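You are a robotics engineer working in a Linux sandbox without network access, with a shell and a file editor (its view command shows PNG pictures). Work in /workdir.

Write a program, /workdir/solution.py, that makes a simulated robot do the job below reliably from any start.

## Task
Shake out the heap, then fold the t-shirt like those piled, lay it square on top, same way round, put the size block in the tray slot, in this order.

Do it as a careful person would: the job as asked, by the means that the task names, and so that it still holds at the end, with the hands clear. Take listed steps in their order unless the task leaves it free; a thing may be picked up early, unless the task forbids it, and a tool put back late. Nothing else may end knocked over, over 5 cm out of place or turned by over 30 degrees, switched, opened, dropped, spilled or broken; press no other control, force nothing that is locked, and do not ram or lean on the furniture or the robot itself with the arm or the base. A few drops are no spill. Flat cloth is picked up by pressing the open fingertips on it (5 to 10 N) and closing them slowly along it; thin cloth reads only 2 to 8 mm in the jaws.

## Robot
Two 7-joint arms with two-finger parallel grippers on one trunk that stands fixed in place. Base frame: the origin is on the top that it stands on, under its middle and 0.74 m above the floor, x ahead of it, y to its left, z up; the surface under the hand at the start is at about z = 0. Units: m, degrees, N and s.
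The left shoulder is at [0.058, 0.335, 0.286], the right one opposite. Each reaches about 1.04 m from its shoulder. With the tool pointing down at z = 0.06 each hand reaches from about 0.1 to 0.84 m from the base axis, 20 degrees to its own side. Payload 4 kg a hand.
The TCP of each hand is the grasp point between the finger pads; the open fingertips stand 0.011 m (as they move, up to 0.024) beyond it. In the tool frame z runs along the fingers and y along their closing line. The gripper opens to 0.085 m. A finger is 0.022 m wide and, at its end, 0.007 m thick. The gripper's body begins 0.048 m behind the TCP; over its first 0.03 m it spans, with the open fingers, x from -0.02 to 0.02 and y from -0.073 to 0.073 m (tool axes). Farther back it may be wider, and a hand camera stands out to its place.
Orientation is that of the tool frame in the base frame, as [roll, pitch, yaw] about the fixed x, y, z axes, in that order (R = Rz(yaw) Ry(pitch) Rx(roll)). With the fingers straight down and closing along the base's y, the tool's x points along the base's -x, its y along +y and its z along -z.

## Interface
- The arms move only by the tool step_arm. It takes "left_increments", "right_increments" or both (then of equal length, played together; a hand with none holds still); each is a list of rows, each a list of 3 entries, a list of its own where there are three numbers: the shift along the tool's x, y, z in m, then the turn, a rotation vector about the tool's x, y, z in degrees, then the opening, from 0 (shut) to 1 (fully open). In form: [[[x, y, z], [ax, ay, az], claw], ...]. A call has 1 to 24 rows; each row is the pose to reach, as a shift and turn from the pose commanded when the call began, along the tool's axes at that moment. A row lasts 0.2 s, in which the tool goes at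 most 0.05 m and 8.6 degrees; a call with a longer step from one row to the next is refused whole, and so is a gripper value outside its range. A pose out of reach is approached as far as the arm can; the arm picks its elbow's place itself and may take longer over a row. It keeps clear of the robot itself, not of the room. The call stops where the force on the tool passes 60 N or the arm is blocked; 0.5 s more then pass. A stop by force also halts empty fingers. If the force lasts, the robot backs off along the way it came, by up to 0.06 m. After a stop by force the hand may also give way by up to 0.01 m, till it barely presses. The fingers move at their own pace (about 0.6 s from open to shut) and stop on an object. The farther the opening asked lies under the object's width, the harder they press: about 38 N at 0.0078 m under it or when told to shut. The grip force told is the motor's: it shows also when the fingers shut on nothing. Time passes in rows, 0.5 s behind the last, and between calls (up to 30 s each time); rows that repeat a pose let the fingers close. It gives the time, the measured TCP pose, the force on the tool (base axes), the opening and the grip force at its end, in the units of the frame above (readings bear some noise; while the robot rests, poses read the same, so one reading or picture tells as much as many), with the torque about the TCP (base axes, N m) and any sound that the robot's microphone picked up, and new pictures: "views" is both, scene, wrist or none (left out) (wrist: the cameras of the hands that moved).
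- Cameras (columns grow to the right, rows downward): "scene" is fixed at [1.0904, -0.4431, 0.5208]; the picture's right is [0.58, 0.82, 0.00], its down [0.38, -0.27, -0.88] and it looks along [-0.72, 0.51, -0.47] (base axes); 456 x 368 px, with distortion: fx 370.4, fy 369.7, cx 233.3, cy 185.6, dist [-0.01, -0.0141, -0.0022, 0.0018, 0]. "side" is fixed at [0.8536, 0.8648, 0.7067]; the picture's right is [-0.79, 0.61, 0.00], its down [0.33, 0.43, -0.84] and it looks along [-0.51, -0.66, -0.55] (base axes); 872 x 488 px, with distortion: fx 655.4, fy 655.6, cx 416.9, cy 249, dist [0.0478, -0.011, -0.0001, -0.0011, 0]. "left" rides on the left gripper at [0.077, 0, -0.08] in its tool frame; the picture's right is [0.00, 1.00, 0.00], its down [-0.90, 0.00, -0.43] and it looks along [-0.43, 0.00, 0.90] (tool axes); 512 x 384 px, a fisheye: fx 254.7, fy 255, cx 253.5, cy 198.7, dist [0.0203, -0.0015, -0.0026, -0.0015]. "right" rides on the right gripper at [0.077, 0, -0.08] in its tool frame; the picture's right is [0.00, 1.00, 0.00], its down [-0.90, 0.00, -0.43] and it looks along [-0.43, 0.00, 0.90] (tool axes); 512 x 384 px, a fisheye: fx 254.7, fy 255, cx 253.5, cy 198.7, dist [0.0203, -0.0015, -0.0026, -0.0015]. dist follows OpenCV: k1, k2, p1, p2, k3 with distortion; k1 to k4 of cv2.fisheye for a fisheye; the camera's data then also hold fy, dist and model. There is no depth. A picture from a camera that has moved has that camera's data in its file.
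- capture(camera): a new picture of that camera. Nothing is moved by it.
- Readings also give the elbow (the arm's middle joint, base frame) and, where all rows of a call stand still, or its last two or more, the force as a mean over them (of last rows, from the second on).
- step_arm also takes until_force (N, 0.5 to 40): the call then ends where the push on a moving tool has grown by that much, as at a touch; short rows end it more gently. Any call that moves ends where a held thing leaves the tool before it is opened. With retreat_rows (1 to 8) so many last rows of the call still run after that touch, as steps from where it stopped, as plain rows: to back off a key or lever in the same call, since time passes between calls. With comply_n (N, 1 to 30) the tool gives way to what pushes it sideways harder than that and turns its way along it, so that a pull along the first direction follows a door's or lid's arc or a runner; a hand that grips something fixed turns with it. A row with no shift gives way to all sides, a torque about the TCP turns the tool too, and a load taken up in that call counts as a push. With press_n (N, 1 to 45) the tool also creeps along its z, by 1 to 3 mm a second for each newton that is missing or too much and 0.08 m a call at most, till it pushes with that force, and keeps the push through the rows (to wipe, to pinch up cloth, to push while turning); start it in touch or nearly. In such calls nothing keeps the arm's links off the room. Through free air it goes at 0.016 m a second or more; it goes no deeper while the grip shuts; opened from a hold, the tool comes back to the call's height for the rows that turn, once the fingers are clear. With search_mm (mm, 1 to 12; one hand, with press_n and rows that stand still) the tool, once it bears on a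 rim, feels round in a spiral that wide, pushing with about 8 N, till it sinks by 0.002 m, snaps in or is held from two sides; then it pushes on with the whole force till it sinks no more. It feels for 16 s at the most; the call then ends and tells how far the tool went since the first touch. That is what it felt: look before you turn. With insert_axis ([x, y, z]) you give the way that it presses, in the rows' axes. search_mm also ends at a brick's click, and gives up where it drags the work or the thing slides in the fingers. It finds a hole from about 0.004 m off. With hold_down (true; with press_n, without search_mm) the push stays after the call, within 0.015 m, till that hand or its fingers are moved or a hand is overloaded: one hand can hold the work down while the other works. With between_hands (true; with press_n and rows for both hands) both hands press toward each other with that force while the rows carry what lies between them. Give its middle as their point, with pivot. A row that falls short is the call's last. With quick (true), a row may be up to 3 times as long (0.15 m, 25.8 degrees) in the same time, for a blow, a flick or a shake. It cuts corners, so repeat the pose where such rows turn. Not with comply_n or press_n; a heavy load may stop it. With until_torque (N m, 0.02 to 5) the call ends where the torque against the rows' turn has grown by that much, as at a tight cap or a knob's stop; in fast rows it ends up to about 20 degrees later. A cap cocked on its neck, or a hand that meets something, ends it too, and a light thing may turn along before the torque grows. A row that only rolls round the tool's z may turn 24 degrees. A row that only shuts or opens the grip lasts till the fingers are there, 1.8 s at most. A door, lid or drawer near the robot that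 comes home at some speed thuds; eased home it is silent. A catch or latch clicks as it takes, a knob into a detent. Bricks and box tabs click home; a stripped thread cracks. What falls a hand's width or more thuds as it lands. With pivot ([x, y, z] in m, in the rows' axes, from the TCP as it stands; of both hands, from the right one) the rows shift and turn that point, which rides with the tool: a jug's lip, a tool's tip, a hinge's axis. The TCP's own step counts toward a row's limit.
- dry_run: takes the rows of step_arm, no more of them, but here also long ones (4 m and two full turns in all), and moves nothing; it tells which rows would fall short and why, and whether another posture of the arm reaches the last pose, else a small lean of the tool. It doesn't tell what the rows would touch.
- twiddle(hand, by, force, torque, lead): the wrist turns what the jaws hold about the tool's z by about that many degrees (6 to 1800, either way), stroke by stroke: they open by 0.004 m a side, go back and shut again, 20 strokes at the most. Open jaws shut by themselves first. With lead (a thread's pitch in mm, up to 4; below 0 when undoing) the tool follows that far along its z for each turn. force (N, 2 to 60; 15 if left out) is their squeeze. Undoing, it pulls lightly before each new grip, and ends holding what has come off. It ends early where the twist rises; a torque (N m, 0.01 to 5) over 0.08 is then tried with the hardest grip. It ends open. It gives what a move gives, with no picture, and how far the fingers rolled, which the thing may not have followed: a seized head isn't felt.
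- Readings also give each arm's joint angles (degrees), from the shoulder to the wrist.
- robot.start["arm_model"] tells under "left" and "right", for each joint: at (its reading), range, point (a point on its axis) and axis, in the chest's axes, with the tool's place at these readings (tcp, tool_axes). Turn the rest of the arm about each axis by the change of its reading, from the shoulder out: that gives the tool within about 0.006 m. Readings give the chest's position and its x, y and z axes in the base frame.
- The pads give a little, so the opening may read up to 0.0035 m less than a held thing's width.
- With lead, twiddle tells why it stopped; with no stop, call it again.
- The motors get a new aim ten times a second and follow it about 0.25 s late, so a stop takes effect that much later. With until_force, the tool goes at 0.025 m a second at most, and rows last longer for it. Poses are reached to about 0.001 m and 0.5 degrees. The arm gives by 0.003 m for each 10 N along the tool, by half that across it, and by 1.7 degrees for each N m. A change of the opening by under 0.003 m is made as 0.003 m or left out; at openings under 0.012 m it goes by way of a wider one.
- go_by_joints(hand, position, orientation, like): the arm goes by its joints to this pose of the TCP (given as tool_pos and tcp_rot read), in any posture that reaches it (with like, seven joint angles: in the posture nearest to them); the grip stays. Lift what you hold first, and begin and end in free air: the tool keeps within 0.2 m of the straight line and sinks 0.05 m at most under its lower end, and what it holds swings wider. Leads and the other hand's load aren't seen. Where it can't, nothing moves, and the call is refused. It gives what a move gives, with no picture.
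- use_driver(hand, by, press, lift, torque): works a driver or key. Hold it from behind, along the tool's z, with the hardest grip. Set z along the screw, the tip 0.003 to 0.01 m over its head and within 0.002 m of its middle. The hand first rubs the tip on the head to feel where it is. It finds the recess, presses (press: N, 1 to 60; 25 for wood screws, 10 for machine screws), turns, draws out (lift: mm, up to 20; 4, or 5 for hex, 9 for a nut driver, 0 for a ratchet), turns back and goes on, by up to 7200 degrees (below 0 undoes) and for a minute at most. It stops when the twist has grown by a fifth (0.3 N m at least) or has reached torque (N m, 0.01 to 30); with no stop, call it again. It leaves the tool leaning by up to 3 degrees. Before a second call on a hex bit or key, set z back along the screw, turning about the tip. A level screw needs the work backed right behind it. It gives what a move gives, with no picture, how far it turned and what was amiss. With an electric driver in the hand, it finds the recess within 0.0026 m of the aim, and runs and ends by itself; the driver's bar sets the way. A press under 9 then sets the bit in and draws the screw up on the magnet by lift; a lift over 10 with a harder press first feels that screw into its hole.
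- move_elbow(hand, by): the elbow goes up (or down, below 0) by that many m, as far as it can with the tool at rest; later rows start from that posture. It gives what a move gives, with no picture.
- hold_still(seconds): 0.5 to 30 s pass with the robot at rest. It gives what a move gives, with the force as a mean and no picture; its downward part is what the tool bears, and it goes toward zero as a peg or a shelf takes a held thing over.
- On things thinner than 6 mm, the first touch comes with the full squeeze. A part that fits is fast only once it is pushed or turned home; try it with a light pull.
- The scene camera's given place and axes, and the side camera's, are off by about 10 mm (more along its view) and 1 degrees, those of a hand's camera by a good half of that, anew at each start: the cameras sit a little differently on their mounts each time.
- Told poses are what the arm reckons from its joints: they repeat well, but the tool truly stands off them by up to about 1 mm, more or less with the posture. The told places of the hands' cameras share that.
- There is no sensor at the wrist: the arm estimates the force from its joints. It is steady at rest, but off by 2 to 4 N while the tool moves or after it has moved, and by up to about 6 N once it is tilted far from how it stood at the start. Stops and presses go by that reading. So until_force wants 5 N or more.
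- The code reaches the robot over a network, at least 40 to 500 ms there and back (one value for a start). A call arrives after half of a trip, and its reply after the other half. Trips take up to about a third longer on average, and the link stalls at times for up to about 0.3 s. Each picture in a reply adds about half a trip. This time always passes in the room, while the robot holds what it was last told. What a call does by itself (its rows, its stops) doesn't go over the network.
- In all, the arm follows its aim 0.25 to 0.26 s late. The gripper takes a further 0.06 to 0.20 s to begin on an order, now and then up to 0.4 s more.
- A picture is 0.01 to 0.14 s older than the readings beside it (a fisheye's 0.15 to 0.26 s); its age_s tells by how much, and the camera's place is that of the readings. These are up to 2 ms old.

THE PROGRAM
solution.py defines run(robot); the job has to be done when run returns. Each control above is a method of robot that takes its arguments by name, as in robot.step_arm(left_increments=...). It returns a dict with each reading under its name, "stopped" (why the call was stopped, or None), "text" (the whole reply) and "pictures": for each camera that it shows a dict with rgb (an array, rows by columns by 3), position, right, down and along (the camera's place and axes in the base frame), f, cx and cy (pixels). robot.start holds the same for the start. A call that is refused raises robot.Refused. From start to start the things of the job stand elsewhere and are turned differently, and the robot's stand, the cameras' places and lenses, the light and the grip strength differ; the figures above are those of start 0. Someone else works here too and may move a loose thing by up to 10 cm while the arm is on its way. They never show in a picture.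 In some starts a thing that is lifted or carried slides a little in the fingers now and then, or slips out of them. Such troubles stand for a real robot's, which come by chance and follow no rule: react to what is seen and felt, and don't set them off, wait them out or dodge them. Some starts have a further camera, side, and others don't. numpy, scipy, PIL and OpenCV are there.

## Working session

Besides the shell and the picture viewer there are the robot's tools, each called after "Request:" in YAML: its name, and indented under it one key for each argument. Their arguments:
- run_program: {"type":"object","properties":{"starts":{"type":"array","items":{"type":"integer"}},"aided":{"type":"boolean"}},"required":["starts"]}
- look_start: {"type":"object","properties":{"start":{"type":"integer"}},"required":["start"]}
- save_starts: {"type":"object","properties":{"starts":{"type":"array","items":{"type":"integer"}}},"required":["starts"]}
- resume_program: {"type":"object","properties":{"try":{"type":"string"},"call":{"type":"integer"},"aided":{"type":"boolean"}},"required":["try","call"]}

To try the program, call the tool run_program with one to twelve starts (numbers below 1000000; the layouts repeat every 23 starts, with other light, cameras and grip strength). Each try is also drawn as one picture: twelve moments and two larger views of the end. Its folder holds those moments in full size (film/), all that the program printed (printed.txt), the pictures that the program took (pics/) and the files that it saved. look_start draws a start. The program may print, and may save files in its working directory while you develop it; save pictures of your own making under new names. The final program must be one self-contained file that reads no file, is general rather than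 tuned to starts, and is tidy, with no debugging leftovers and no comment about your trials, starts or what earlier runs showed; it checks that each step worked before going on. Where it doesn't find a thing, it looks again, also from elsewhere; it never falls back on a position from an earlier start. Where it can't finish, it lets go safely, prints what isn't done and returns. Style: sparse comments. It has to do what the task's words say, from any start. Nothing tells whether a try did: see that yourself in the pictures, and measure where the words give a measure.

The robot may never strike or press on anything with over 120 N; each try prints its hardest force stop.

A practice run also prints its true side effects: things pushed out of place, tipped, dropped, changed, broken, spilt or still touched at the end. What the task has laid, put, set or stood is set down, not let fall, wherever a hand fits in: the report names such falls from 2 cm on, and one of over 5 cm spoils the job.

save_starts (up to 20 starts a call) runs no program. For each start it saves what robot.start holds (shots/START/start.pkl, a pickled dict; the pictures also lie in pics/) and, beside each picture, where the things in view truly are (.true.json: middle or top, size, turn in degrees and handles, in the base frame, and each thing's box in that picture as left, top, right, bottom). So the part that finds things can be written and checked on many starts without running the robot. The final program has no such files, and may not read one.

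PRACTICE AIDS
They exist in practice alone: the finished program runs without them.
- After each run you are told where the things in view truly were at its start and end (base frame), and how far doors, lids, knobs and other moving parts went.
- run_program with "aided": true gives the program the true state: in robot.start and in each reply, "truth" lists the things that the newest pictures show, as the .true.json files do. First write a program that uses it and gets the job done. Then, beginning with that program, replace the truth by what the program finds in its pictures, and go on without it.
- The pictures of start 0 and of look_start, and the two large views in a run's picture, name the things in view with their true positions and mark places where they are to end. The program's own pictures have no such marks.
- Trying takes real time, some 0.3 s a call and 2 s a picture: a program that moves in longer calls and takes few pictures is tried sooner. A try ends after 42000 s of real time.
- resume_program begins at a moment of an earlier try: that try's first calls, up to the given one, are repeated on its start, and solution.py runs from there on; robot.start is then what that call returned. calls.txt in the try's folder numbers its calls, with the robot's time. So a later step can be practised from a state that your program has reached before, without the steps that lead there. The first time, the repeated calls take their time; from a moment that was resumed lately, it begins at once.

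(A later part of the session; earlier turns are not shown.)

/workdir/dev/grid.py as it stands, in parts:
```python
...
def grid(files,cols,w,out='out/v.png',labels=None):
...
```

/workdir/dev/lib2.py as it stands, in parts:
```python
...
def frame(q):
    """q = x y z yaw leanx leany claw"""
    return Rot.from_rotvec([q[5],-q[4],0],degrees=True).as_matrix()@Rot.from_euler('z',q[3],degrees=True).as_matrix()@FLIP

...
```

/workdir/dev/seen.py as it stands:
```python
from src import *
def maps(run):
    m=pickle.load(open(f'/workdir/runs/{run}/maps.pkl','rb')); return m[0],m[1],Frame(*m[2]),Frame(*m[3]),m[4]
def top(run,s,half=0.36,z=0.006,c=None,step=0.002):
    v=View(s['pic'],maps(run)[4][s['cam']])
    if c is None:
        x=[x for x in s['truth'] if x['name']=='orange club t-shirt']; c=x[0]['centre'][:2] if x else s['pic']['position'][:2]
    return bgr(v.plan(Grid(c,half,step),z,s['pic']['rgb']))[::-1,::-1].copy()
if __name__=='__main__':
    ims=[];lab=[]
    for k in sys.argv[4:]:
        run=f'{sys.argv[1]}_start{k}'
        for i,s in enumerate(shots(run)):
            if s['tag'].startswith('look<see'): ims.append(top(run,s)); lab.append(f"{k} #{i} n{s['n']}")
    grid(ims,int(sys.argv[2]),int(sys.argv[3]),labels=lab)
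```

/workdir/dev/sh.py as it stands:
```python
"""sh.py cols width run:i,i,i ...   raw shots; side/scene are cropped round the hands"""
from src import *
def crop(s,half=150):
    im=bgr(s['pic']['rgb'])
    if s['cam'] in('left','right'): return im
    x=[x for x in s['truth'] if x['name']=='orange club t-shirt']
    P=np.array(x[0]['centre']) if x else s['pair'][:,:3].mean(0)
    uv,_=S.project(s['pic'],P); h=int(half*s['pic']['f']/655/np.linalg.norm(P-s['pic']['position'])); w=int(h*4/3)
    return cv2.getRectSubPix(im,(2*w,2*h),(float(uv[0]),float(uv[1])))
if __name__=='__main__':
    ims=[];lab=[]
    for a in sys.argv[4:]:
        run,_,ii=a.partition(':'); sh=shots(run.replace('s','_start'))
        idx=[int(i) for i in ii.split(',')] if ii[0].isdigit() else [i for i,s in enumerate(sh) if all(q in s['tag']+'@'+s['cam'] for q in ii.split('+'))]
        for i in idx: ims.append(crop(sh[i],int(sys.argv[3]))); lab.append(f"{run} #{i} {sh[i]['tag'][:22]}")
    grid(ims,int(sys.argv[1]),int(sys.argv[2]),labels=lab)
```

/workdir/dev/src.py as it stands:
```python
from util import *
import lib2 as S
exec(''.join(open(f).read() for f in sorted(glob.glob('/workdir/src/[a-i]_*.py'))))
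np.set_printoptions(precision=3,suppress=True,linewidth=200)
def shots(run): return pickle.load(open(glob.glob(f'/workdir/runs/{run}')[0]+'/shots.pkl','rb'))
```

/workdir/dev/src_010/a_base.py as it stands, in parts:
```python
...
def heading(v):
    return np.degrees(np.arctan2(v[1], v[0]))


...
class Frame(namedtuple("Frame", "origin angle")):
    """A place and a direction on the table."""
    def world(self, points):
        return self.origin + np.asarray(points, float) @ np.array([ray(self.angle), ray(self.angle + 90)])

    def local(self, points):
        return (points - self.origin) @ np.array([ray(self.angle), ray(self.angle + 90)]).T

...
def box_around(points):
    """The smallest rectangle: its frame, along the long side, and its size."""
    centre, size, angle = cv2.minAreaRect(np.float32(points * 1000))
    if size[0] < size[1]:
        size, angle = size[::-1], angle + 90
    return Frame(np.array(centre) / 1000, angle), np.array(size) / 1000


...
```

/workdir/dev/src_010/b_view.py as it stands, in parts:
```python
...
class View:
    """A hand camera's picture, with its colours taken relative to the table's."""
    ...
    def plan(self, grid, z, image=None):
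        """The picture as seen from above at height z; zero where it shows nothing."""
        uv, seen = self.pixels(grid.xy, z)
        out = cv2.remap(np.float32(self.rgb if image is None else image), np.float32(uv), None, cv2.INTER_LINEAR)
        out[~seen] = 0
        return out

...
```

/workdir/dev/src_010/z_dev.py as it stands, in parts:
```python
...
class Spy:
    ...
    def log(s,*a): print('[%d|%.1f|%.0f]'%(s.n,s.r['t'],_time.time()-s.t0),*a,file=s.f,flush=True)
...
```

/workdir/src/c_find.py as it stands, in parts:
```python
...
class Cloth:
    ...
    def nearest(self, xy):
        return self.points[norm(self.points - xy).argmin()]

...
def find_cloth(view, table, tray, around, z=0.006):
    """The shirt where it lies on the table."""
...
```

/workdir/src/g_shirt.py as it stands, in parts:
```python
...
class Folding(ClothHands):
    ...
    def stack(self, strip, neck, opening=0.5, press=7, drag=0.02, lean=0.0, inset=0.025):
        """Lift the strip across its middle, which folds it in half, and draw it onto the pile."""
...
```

View /workdir/out/v.png

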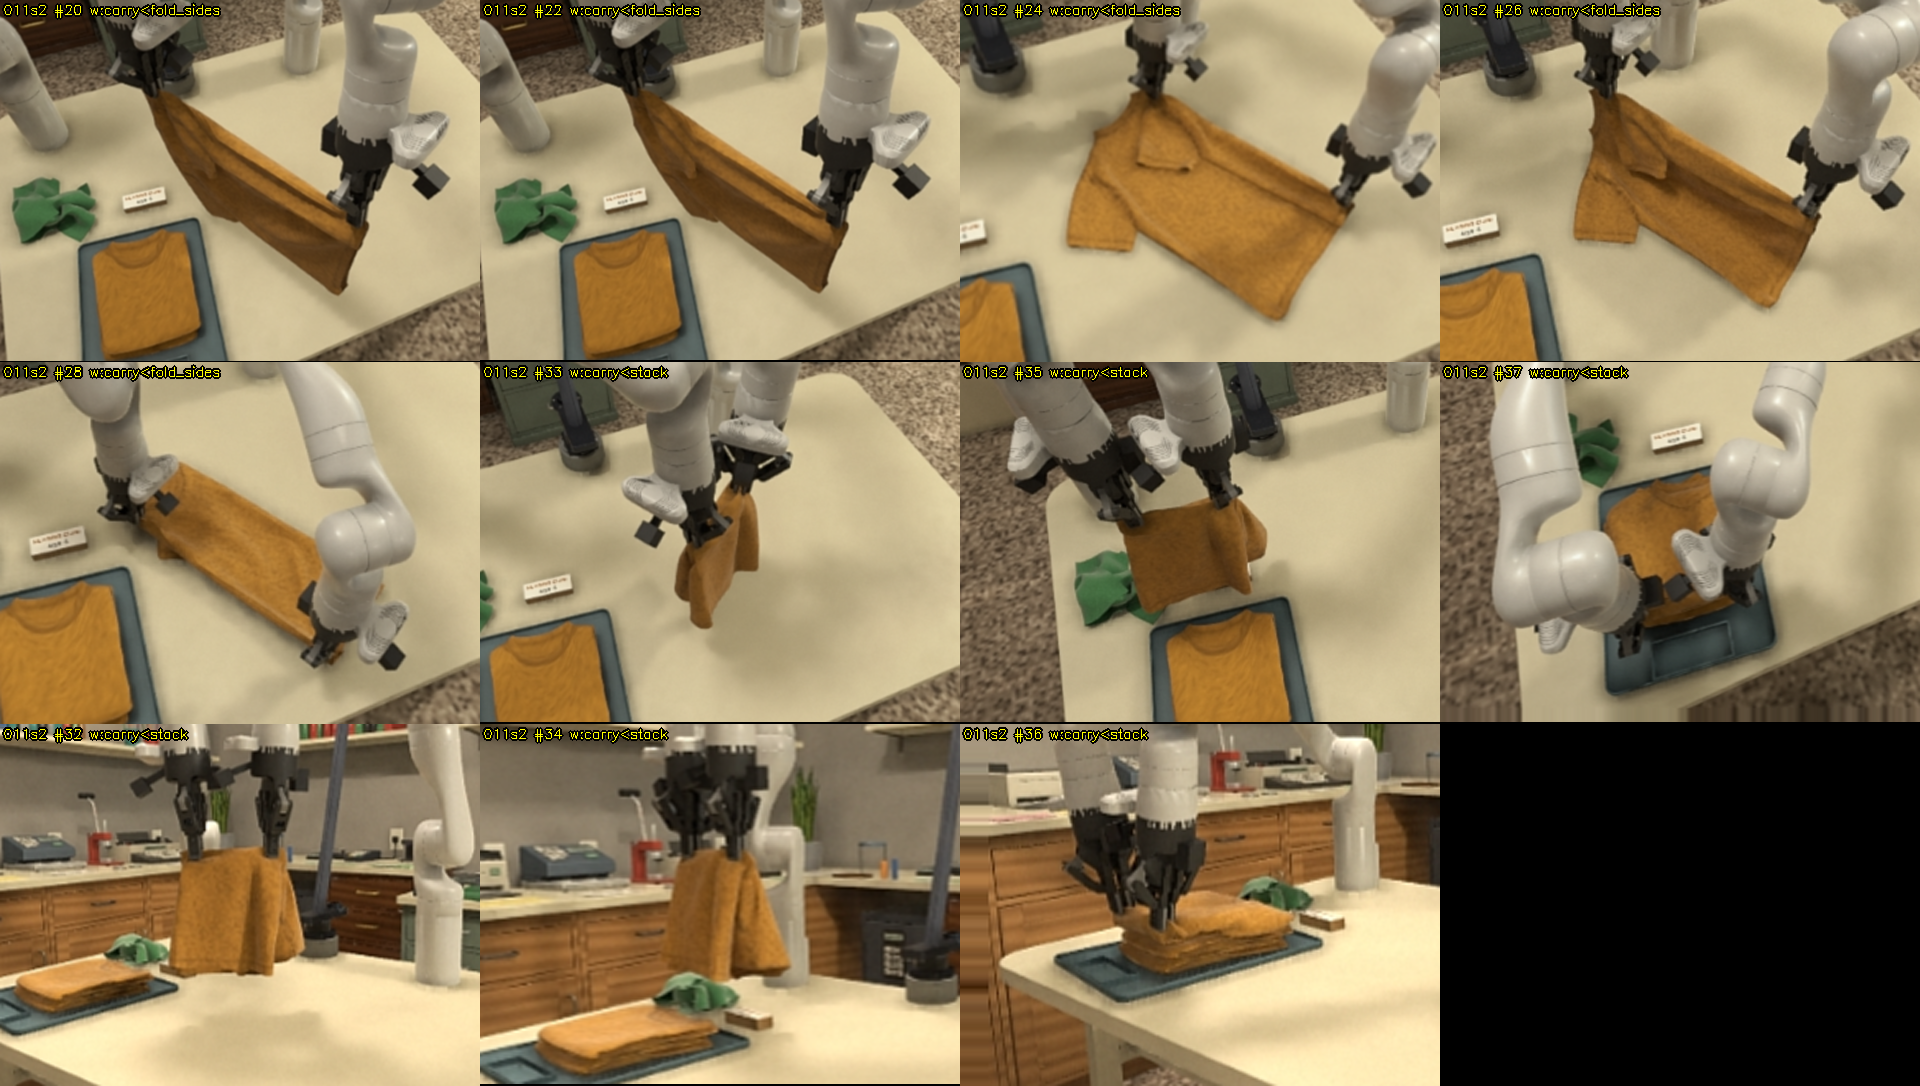

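```bash
cd /workdir && cat > dev/stk.py <<'E'
from seen import *
import sys
def aligned(run,s,frame,half=(0.16,0.14),z=0.055,step=0.0008,raw=True):
    v=View(s['pic'],maps(run)[4][s['cam']])
    a=np.arange(-half[0],half[0],step); b=np.arange(-half[1],half[1],step)
    class G: xy=frame.world(np.stack(np.meshgrid(a,b,indexing='ij'),-1))
    im=bgr(v.plan(G,z,s['pic']['rgb'])).copy()
    im=np.clip(im*(200/np.percentile(im[...,2],90)),0,255).astype(np.uint8)
    px=lambda p:(int((p[1]+half[1])/step),int((p[0]+half[0])/step))
    return im,px,v
def truthpile(s,run):
    for q in shots(run):
        x=[t for t in q['truth'] if t['name'].startswith('folded') and t['centre'][2]>0.03]
        if x: return x[0]
if __name__=='__main__':
    ims=[];lab=[]
    for k in sys.argv[2:]:
        run=f'{sys.argv[1]}_start{k}'; sh=shots(run); s=[s for s in sh if s['cam']=='right'][-1]
        pile=maps(run)[3]; t=truthpile(s,run); P=Frame(np.array(t['centre'][:2]),pile.angle)
        im,px,v=aligned(run,s,P)
        cv2.rectangle(im,px((-0.1145,-0.0945)),px((0.1145,0.0945)),(255,255,255),1); cv2.line(im,px((0.06,0)),px((0.15,0)),(255,255,255),1)
        x=[x for x in s['truth'] if x['name']=='orange club t-shirt'][0]
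        if k==sys.argv[2]: print(x,t)
        ims.append(im); lab.append(k)
    grid(ims,5,380,labels=lab)
E
python dev/stk.py 011 1 2 7 9 12 13 15 17 19 22
```

```text
{'name': 'orange club t-shirt', 'centre': [0.551, -0.146, 0.059], 'corners': [[0.613, -0.044, 0.071], [0.417, -0.064, 0.035], [0.481, -0.262, 0.041], [0.662, -0.21, 0.056]], 'top_z': 0.084, 'own_corners': [[0.543, -0.257, 0.017], [0.488, -0.164, 0.054], [0.472, -0.183, 0.057], [0.493, -0.176, 0.061]], 'lies_open': 0.31, 'neck': [0.431, -0.159, 0.047]} {'name': 'folded orange club t-shirt', 'centre': [0.517, -0.151, 0.035], 'size': [0.189, 0.229, 0.021], 'yaw': 101.0, 'tilt': 0, 'foot_top_z': [0.025, 0.046]}
```

View /workdir/out/v.png

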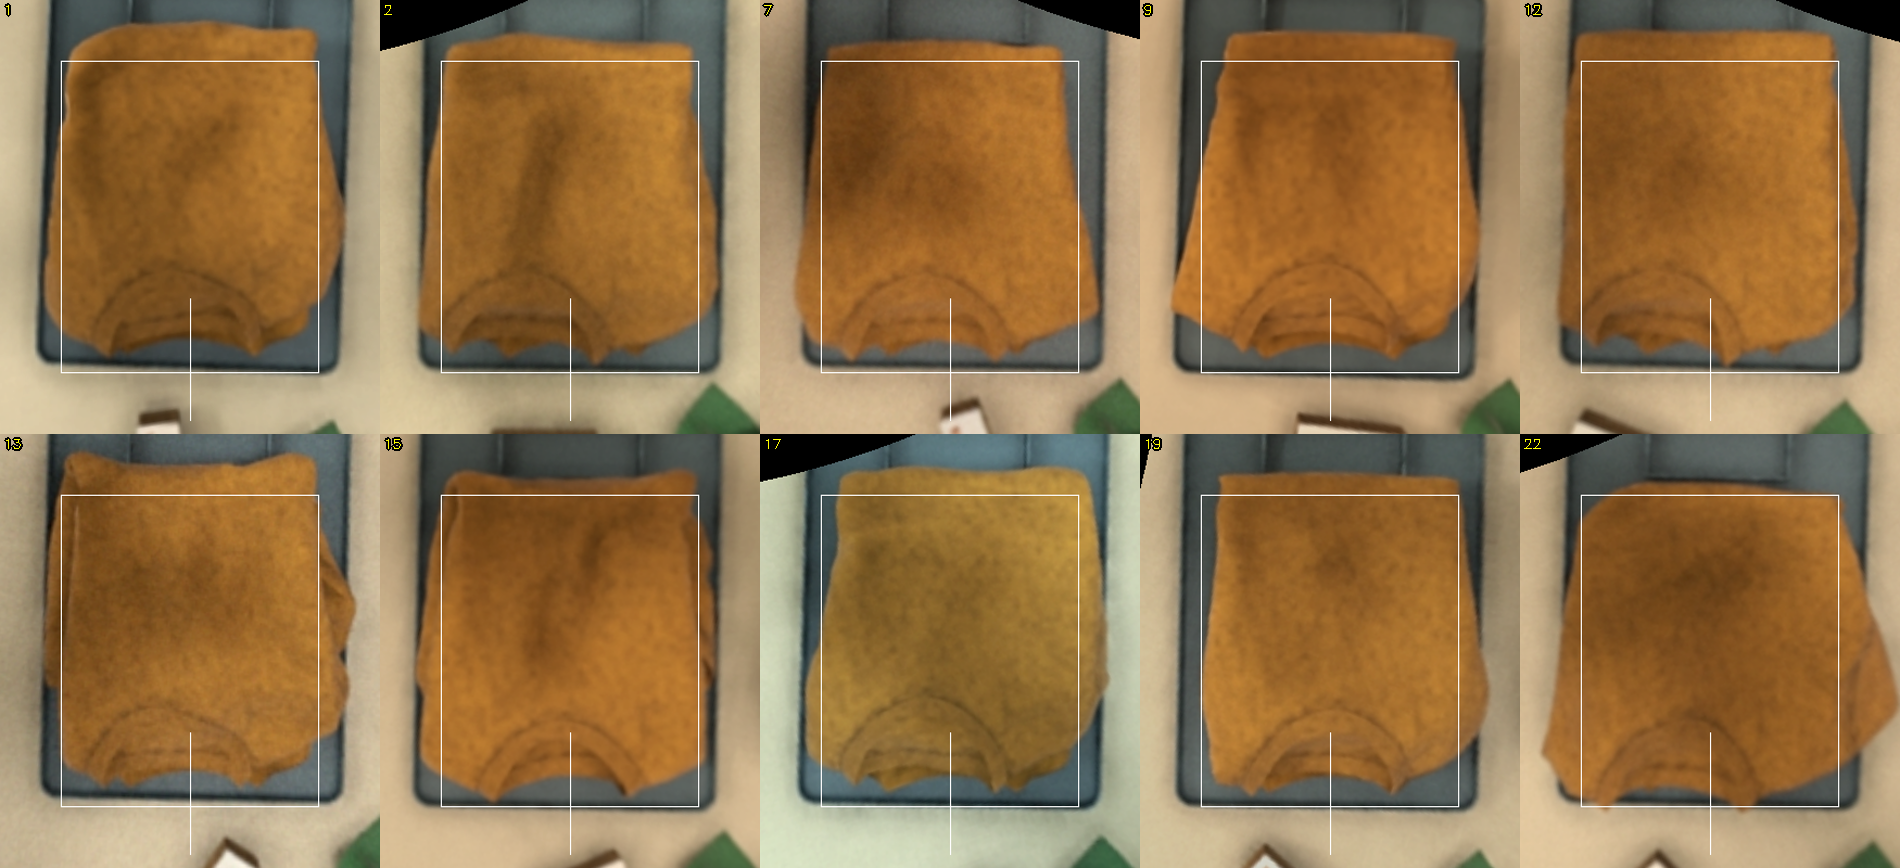

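```bash
cd /workdir && cat > dev/meas.py <<'E'
from seen import *
import sys,re
def cloth_of(run,s,z):
    m=maps(run); v=View(s['pic'],m[4][s['cam']]); x=[x for x in s['truth'] if x['name']=='orange club t-shirt'][0]
    return find_cloth(v,m[0],m[2],np.array(x['centre'][:2]),z),x
if __name__=='__main__':
  for k in sys.argv[2:]:
    run=f'{sys.argv[1]}_start{k}'; sh=shots(run)
    n0=[s['n'] for s in sh if 'fold_sides' in s['tag']][0]
    s=[s for s in sh if s['tag'].startswith('look<see') and s['n']>n0][0]
    c,x=cloth_of(run,s,0.008); box,size=box_around(c.points)
    nk=np.array(x['neck'][:2]); ang=nearest(box.angle,heading(nk-box.origin),180); N=Frame(nk,ang); L=N.local(c.points)
    prof=[(L[np.abs(L[:,0]+d)<0.004,1].min()*1000,L[np.abs(L[:,0]+d)<0.004,1].max()*1000) for d in (0.05,0.13,0.217,0.3,0.39)]
    print(k,'strip',' '.join('%4.0f/%3.0f'%p for p in prof),'len %.0f'%(L[:,0].min()*1000),'top',x['top_z'],'hemcorners',np.round(N.local(np.array(x['own_corners'])[:,:2])*1000).tolist())
    lg=open(f'runs/{run}/log.txt').read().split('\n'); 
    i=[j for j,l in enumerate(lg) if 'carry<stack' in l][0]
    w=lambda l:float(re.search(r' w ([\d.e-]+)',l).group(1))*1000
    p=[j for j,l in enumerate(lg[:i]) if 'press_n' in l][-1]
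    s=[s for s in sh if s['cam']=='right'][-1]; x=[x for x in s['truth'] if x['name']=='orange club t-shirt'][0]
    print('    pinch',w(lg[p+1]),w(lg[p+2]),'lifted',w(lg[i+1]),w(lg[i+2]),'final top',x['top_z'],x['lies_open'],'corners',np.round(np.c_[maps(run)[3].local(np.array(x['corners'])[:,:2]),np.array(x['corners'])[:,2]]*1000).astype(int).tolist())
    print('          own',np.round(np.c_[maps(run)[3].local(np.array(x['own_corners'])[:,:2]),np.array(x['own_corners'])[:,2]]*1000).astype(int).tolist(),'neck',np.round(maps(run)[3].local(np.array(x['neck'][:2]))*1000))
E
python dev/meas.py 011 0 1 2 7 9 12 13 15 17 19 22
```

```text
0 strip  -91/ 86  -90/ 79  -88/ 83  -89/ 87  -90/ 92 len -431 top 0.025 hemcorners [[-432.0, 56.0], [-408.0, -16.0], [-70.0, 65.0], [-88.0, -50.0]]
    pinch 4.4 5.5 lifted 3.5 5.5 final top 0.068 0.32 corners [[138, -650, 42], [204, -276, 12], [79, -304, 17], [103, -639, 48]]
          own [[204, -276, 12], [40, -480, 13], [181, -435, 15], [161, -382, 19]] neck [ 118. -634.]
1 strip  -81/ 93  -83/ 83  -83/ 77  -78/ 83  -72/ 89 len -426 top 0.028 hemcorners [[-419.0, 83.0], [-408.0, -12.0], [-73.0, 94.0], [-84.0, -25.0]]
    pinch 7.2 8.4 lifted 6.8 7.2 final top 0.084 0.31 corners [[-111, -84, 71], [85, -107, 35], [66, 100, 41], [-122, 89, 56]]
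          own [[4, 109, 17], [37, 6, 54], [57, 21, 57], [35, 19, 61]] neck [ 92. -11.]
2 strip  -71/ 91  -74/ 89  -74/ 93  -75/ 98  -73/100 len -427 top 0.025 hemcorners [[-426.0, 57.0], [-426.0, 3.0], [-94.0, 98.0], [-80.0, -43.0]]
    pinch 7.2 6.8 lifted 6.8 6.4 final top 0.084 0.3 corners [[85, -111, 49], [79, 93, 55], [-113, 84, 67], [-114, -80, 79]]
          own [[62, 101, 49], [67, -19, 60], [40, 20, 50], [58, 9, 58]] neck [ 94. -34.]
7 strip  -64/ 96  -67/ 96  -66/ 97  -67/101  -67/103 len -430 top 0.028 hemcorners [[-423.0, 50.0], [-427.0, 8.0], [-101.0, 99.0], [-80.0, -40.0]]
    pinch 8.4 6.0 lifted 4.5 6.0 final top 0.082 0.29 corners [[-118, -84, 62], [93, -99, 58], [76, 109, 54], [-114, 78, 68]]
          own [[66, 68, 55], [62, -60, 51], [46, 35, 51], [55, -15, 66]] neck [ 98. -19.]
9 strip  -70/ 90  -74/ 86  -76/ 88  -74/ 90  -71/ 97 len -426 top 0.023 hemcorners [[-430.0, 47.0], [-421.0, 5.0], [-91.0, 95.0], [-96.0, -48.0]]
    pinch 7.2 7.6 lifted 6.5 7.2 final top 0.085 0.29 corners [[-121, -76, 65], [72, -119, 51], [71, 92, 46], [-119, 83, 71]]
          own [[59, 45, 63], [70, -46, 50], [50, 17, 53], [39, 18, 64]] neck [ 87. -14.]
12 strip  -70/109  -73/102  -75/104  -72/107  -71/109 len -431 top 0.028 hemcorners [[-410.0, 57.0], [-430.0, -12.0], [-98.0, 91.0], [-74.0, 30.0]]
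    pinch 6.8 7.2 lifted 6.5 6.8 final top 0.08 0.32 corners [[-127, -93, 56], [84, -112, 47], [88, 90, 55], [-117, 91, 61]]
          own [[43, 82, 53], [59, -73, 51], [42, 32, 53], [60, 15, 49]] neck [ 94. -35.]
13 strip  -79/ 97  -78/ 90  -78/ 92  -77/104  -79/114 len -419 top 0.026 hemcorners [[-417.0, 88.0], [-417.0, -3.0], [-75.0, 90.0], [-78.0, -13.0]]
    pinch 8.0 8.4 lifted 7.6 8.0 final top 0.082 0.33 corners [[-128, -92, 57], [92, -93, 51], [70, 107, 45], [-126, 88, 61]]
          own [[17, 106, 18], [38, -52, 50], [32, 14, 46], [35, 26, 59]] neck [ 96. -14.]
15 strip  -79/ 89  -80/ 84  -82/ 90  -82/ 95  -88/102 len -421 top 0.025 hemcorners [[-423.0, 69.0], [-416.0, -21.0], [-85.0, 86.0], [-94.0, -39.0]]
    pinch 5.8999999999999995 4.8999999999999995 lifted 5.3 4.6 final top 0.084 0.32 corners [[-115, -92, 57], [92, -104, 43], [88, 96, 48], [-118, 85, 64]]
          own [[35, 113, 7], [62, -85, 50], [45, 34, 49], [29, -31, 62]] neck [97. -8.]
17 strip  -69/110  -68/103  -69/106  -64/108  -56/104 len -426 top 0.033 hemcorners [[-420.0, 83.0], [-415.0, 17.0], [-72.0, 108.0], [-76.0, 5.0]]
    pinch 5.8999999999999995 6.8 lifted 5.8999999999999995 6.5 final top 0.082 0.3 corners [[81, -106, 46], [65, 102, 39], [-124, 87, 69], [-116, -83, 58]]
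          own [[43, 90, 53], [67, -26, 53], [46, 41, 55], [22, 87, 61]] neck [ 89. -19.]
19 strip  -78/ 89  -80/ 84  -81/ 90  -83/ 90  -80/ 92 len -429 top 0.025 hemcorners [[-428.0, 39.0], [-426.0, -6.0], [-93.0, 81.0], [-93.0, -38.0]]
    pinch 6.8 6.5 lifted 6.5 6.5 final top 0.082 0.29 corners [[-118, -84, 72], [97, -89, 62], [68, 110, 34], [-110, 85, 54]]
          own [[70, 58, 60], [70, -28, 51], [30, 19, 51], [52, 7, 65]] neck [ 94. -13.]
22 strip  -68/ 97  -68/ 96  -71/ 98  -72/ 99  -72/101 len -428 top 0.022 hemcorners [[-422.0, 47.0], [-429.0, 1.0], [-100.0, 98.0], [-77.0, -43.0]]
    pinch 3.3 3.7 lifted 3.3 3.3 final top 0.085 0.35 corners [[-103, -80, 73], [80, -131, 41], [56, 154, 12], [-105, 92, 57]]
          own [[67, 117, 12], [58, -88, 48], [98, -104, 25], [71, 124, 17]] neck [103. -32.]
```

```bash
cd /workdir && python dev/sh.py 6 320 120 011s1:32,34,36 011s7:32,34,36 011s9:32,34,36 011s12:32,34,36 011s13:31,33,35 011s15:32,34,36 011s17:32,34,36 011s19:32,34,36 011s22:32,34,36 011s2:32,34,36
```

```text
(no output)
```

View /workdir/out/v.png

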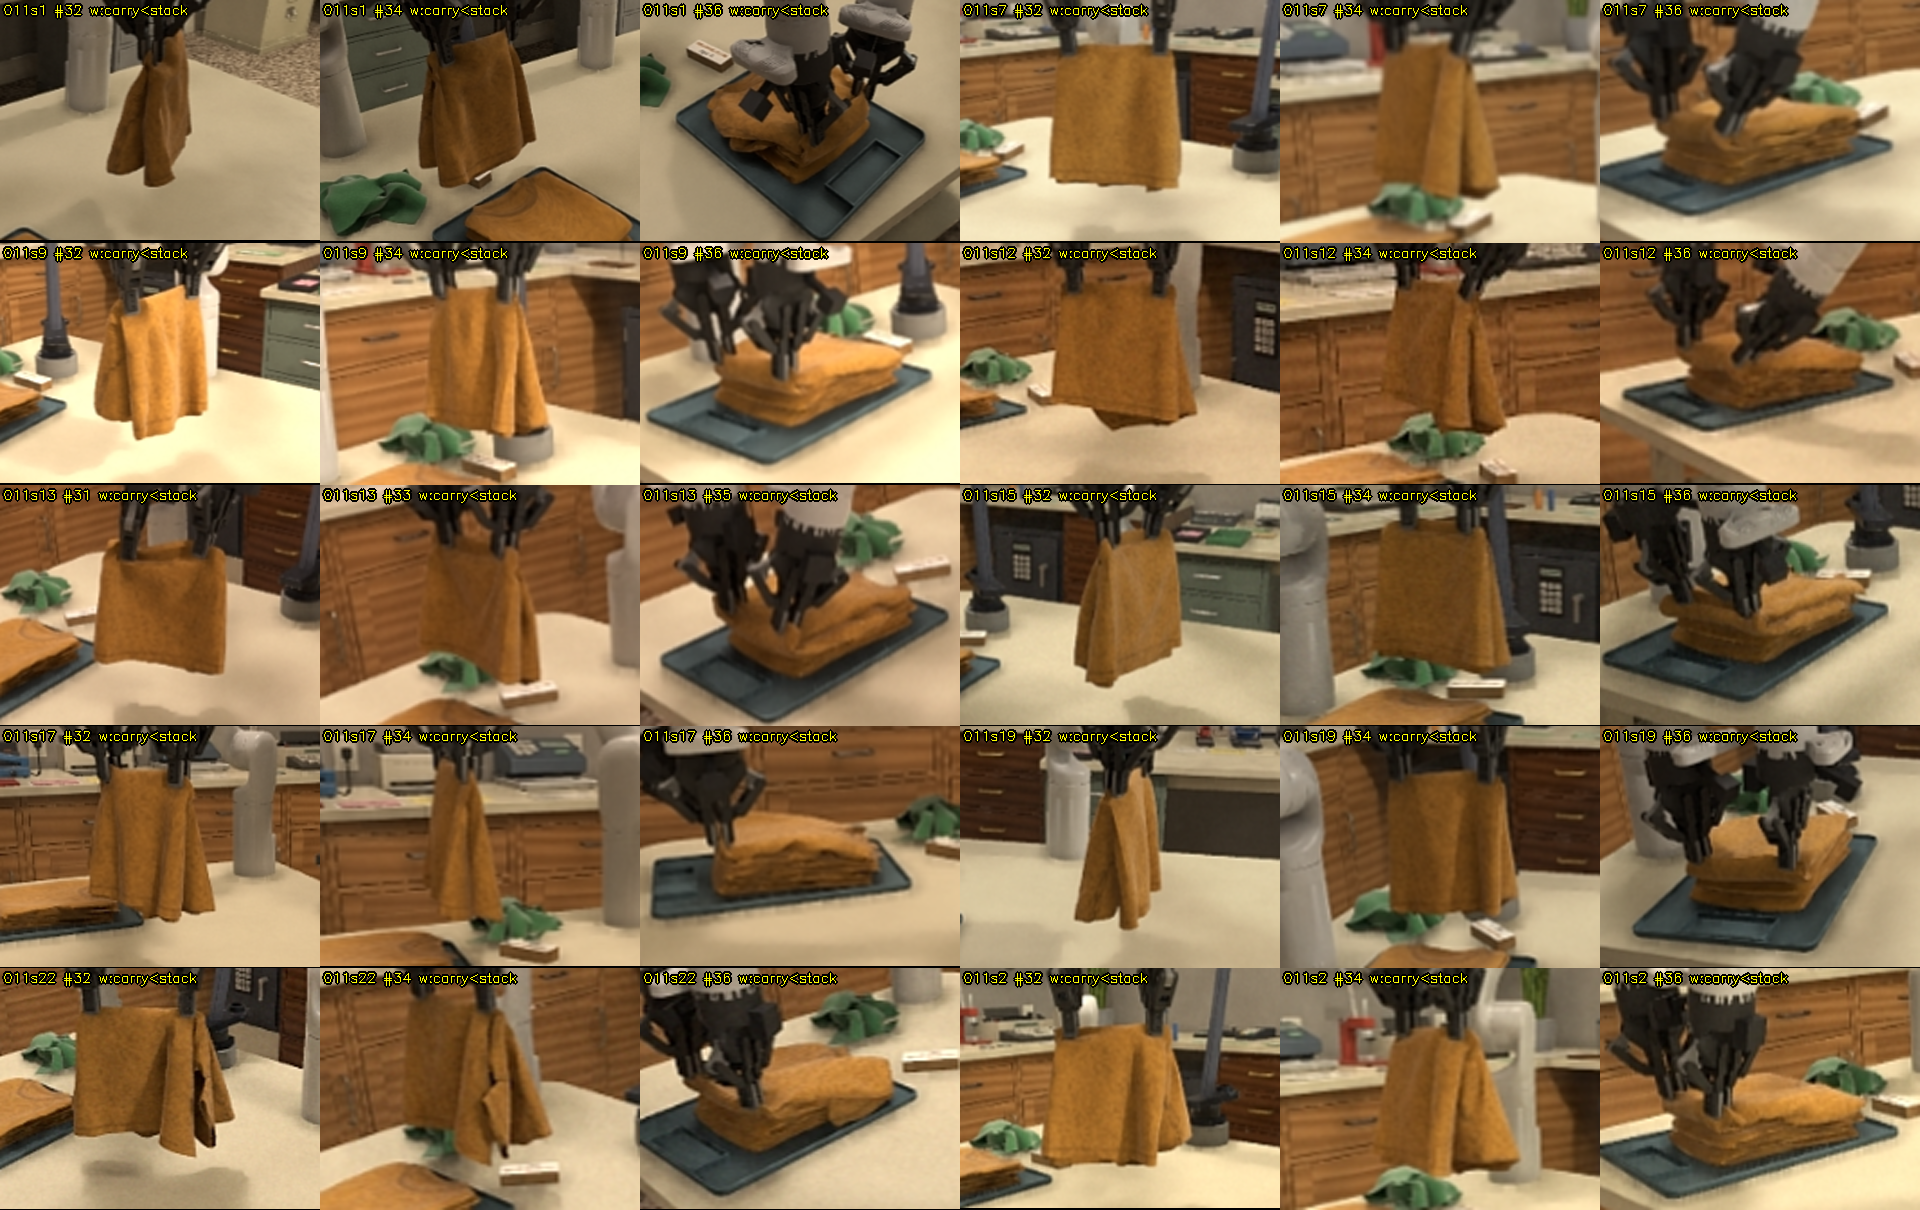

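```bash
cd /workdir && cat > dev/op.py <<'E'
from seen import *
import sys
ims=[];lab=[]
for k in sys.argv[4:]:
    run=f'{sys.argv[1]}_start{k}'
    sh=shots(run); n0=([s['n'] for s in sh if 'fold_sides' in s['tag']]+[1e9])[0]
    for i,s in enumerate(sh):
        if (s['tag'].startswith('look<see') or s['tag'].startswith('trail')) and s['n']<n0:
            im=top(run,s,0.33); x=[x for x in s['truth'] if x['name']=='orange club t-shirt'][0]; c=np.array(x['centre'][:2])
            for p,t in zip(x['own_corners']+[x['neck']],'HHSSN'):
                q=(0.33-(np.array(p[:2])-c))/0.002; cv2.putText(im,t,(int(q[1])-5,int(q[0])+5),0,0.5,(255,0,0),2)
            ims.append(im); lab.append(f"{k} #{i} n{s['n']}")
grid(ims,int(sys.argv[2]),int(sys.argv[3]),labels=lab)
E
python dev/op.py 011 7 270 0 5 2 9
```

```text
(no output)
```

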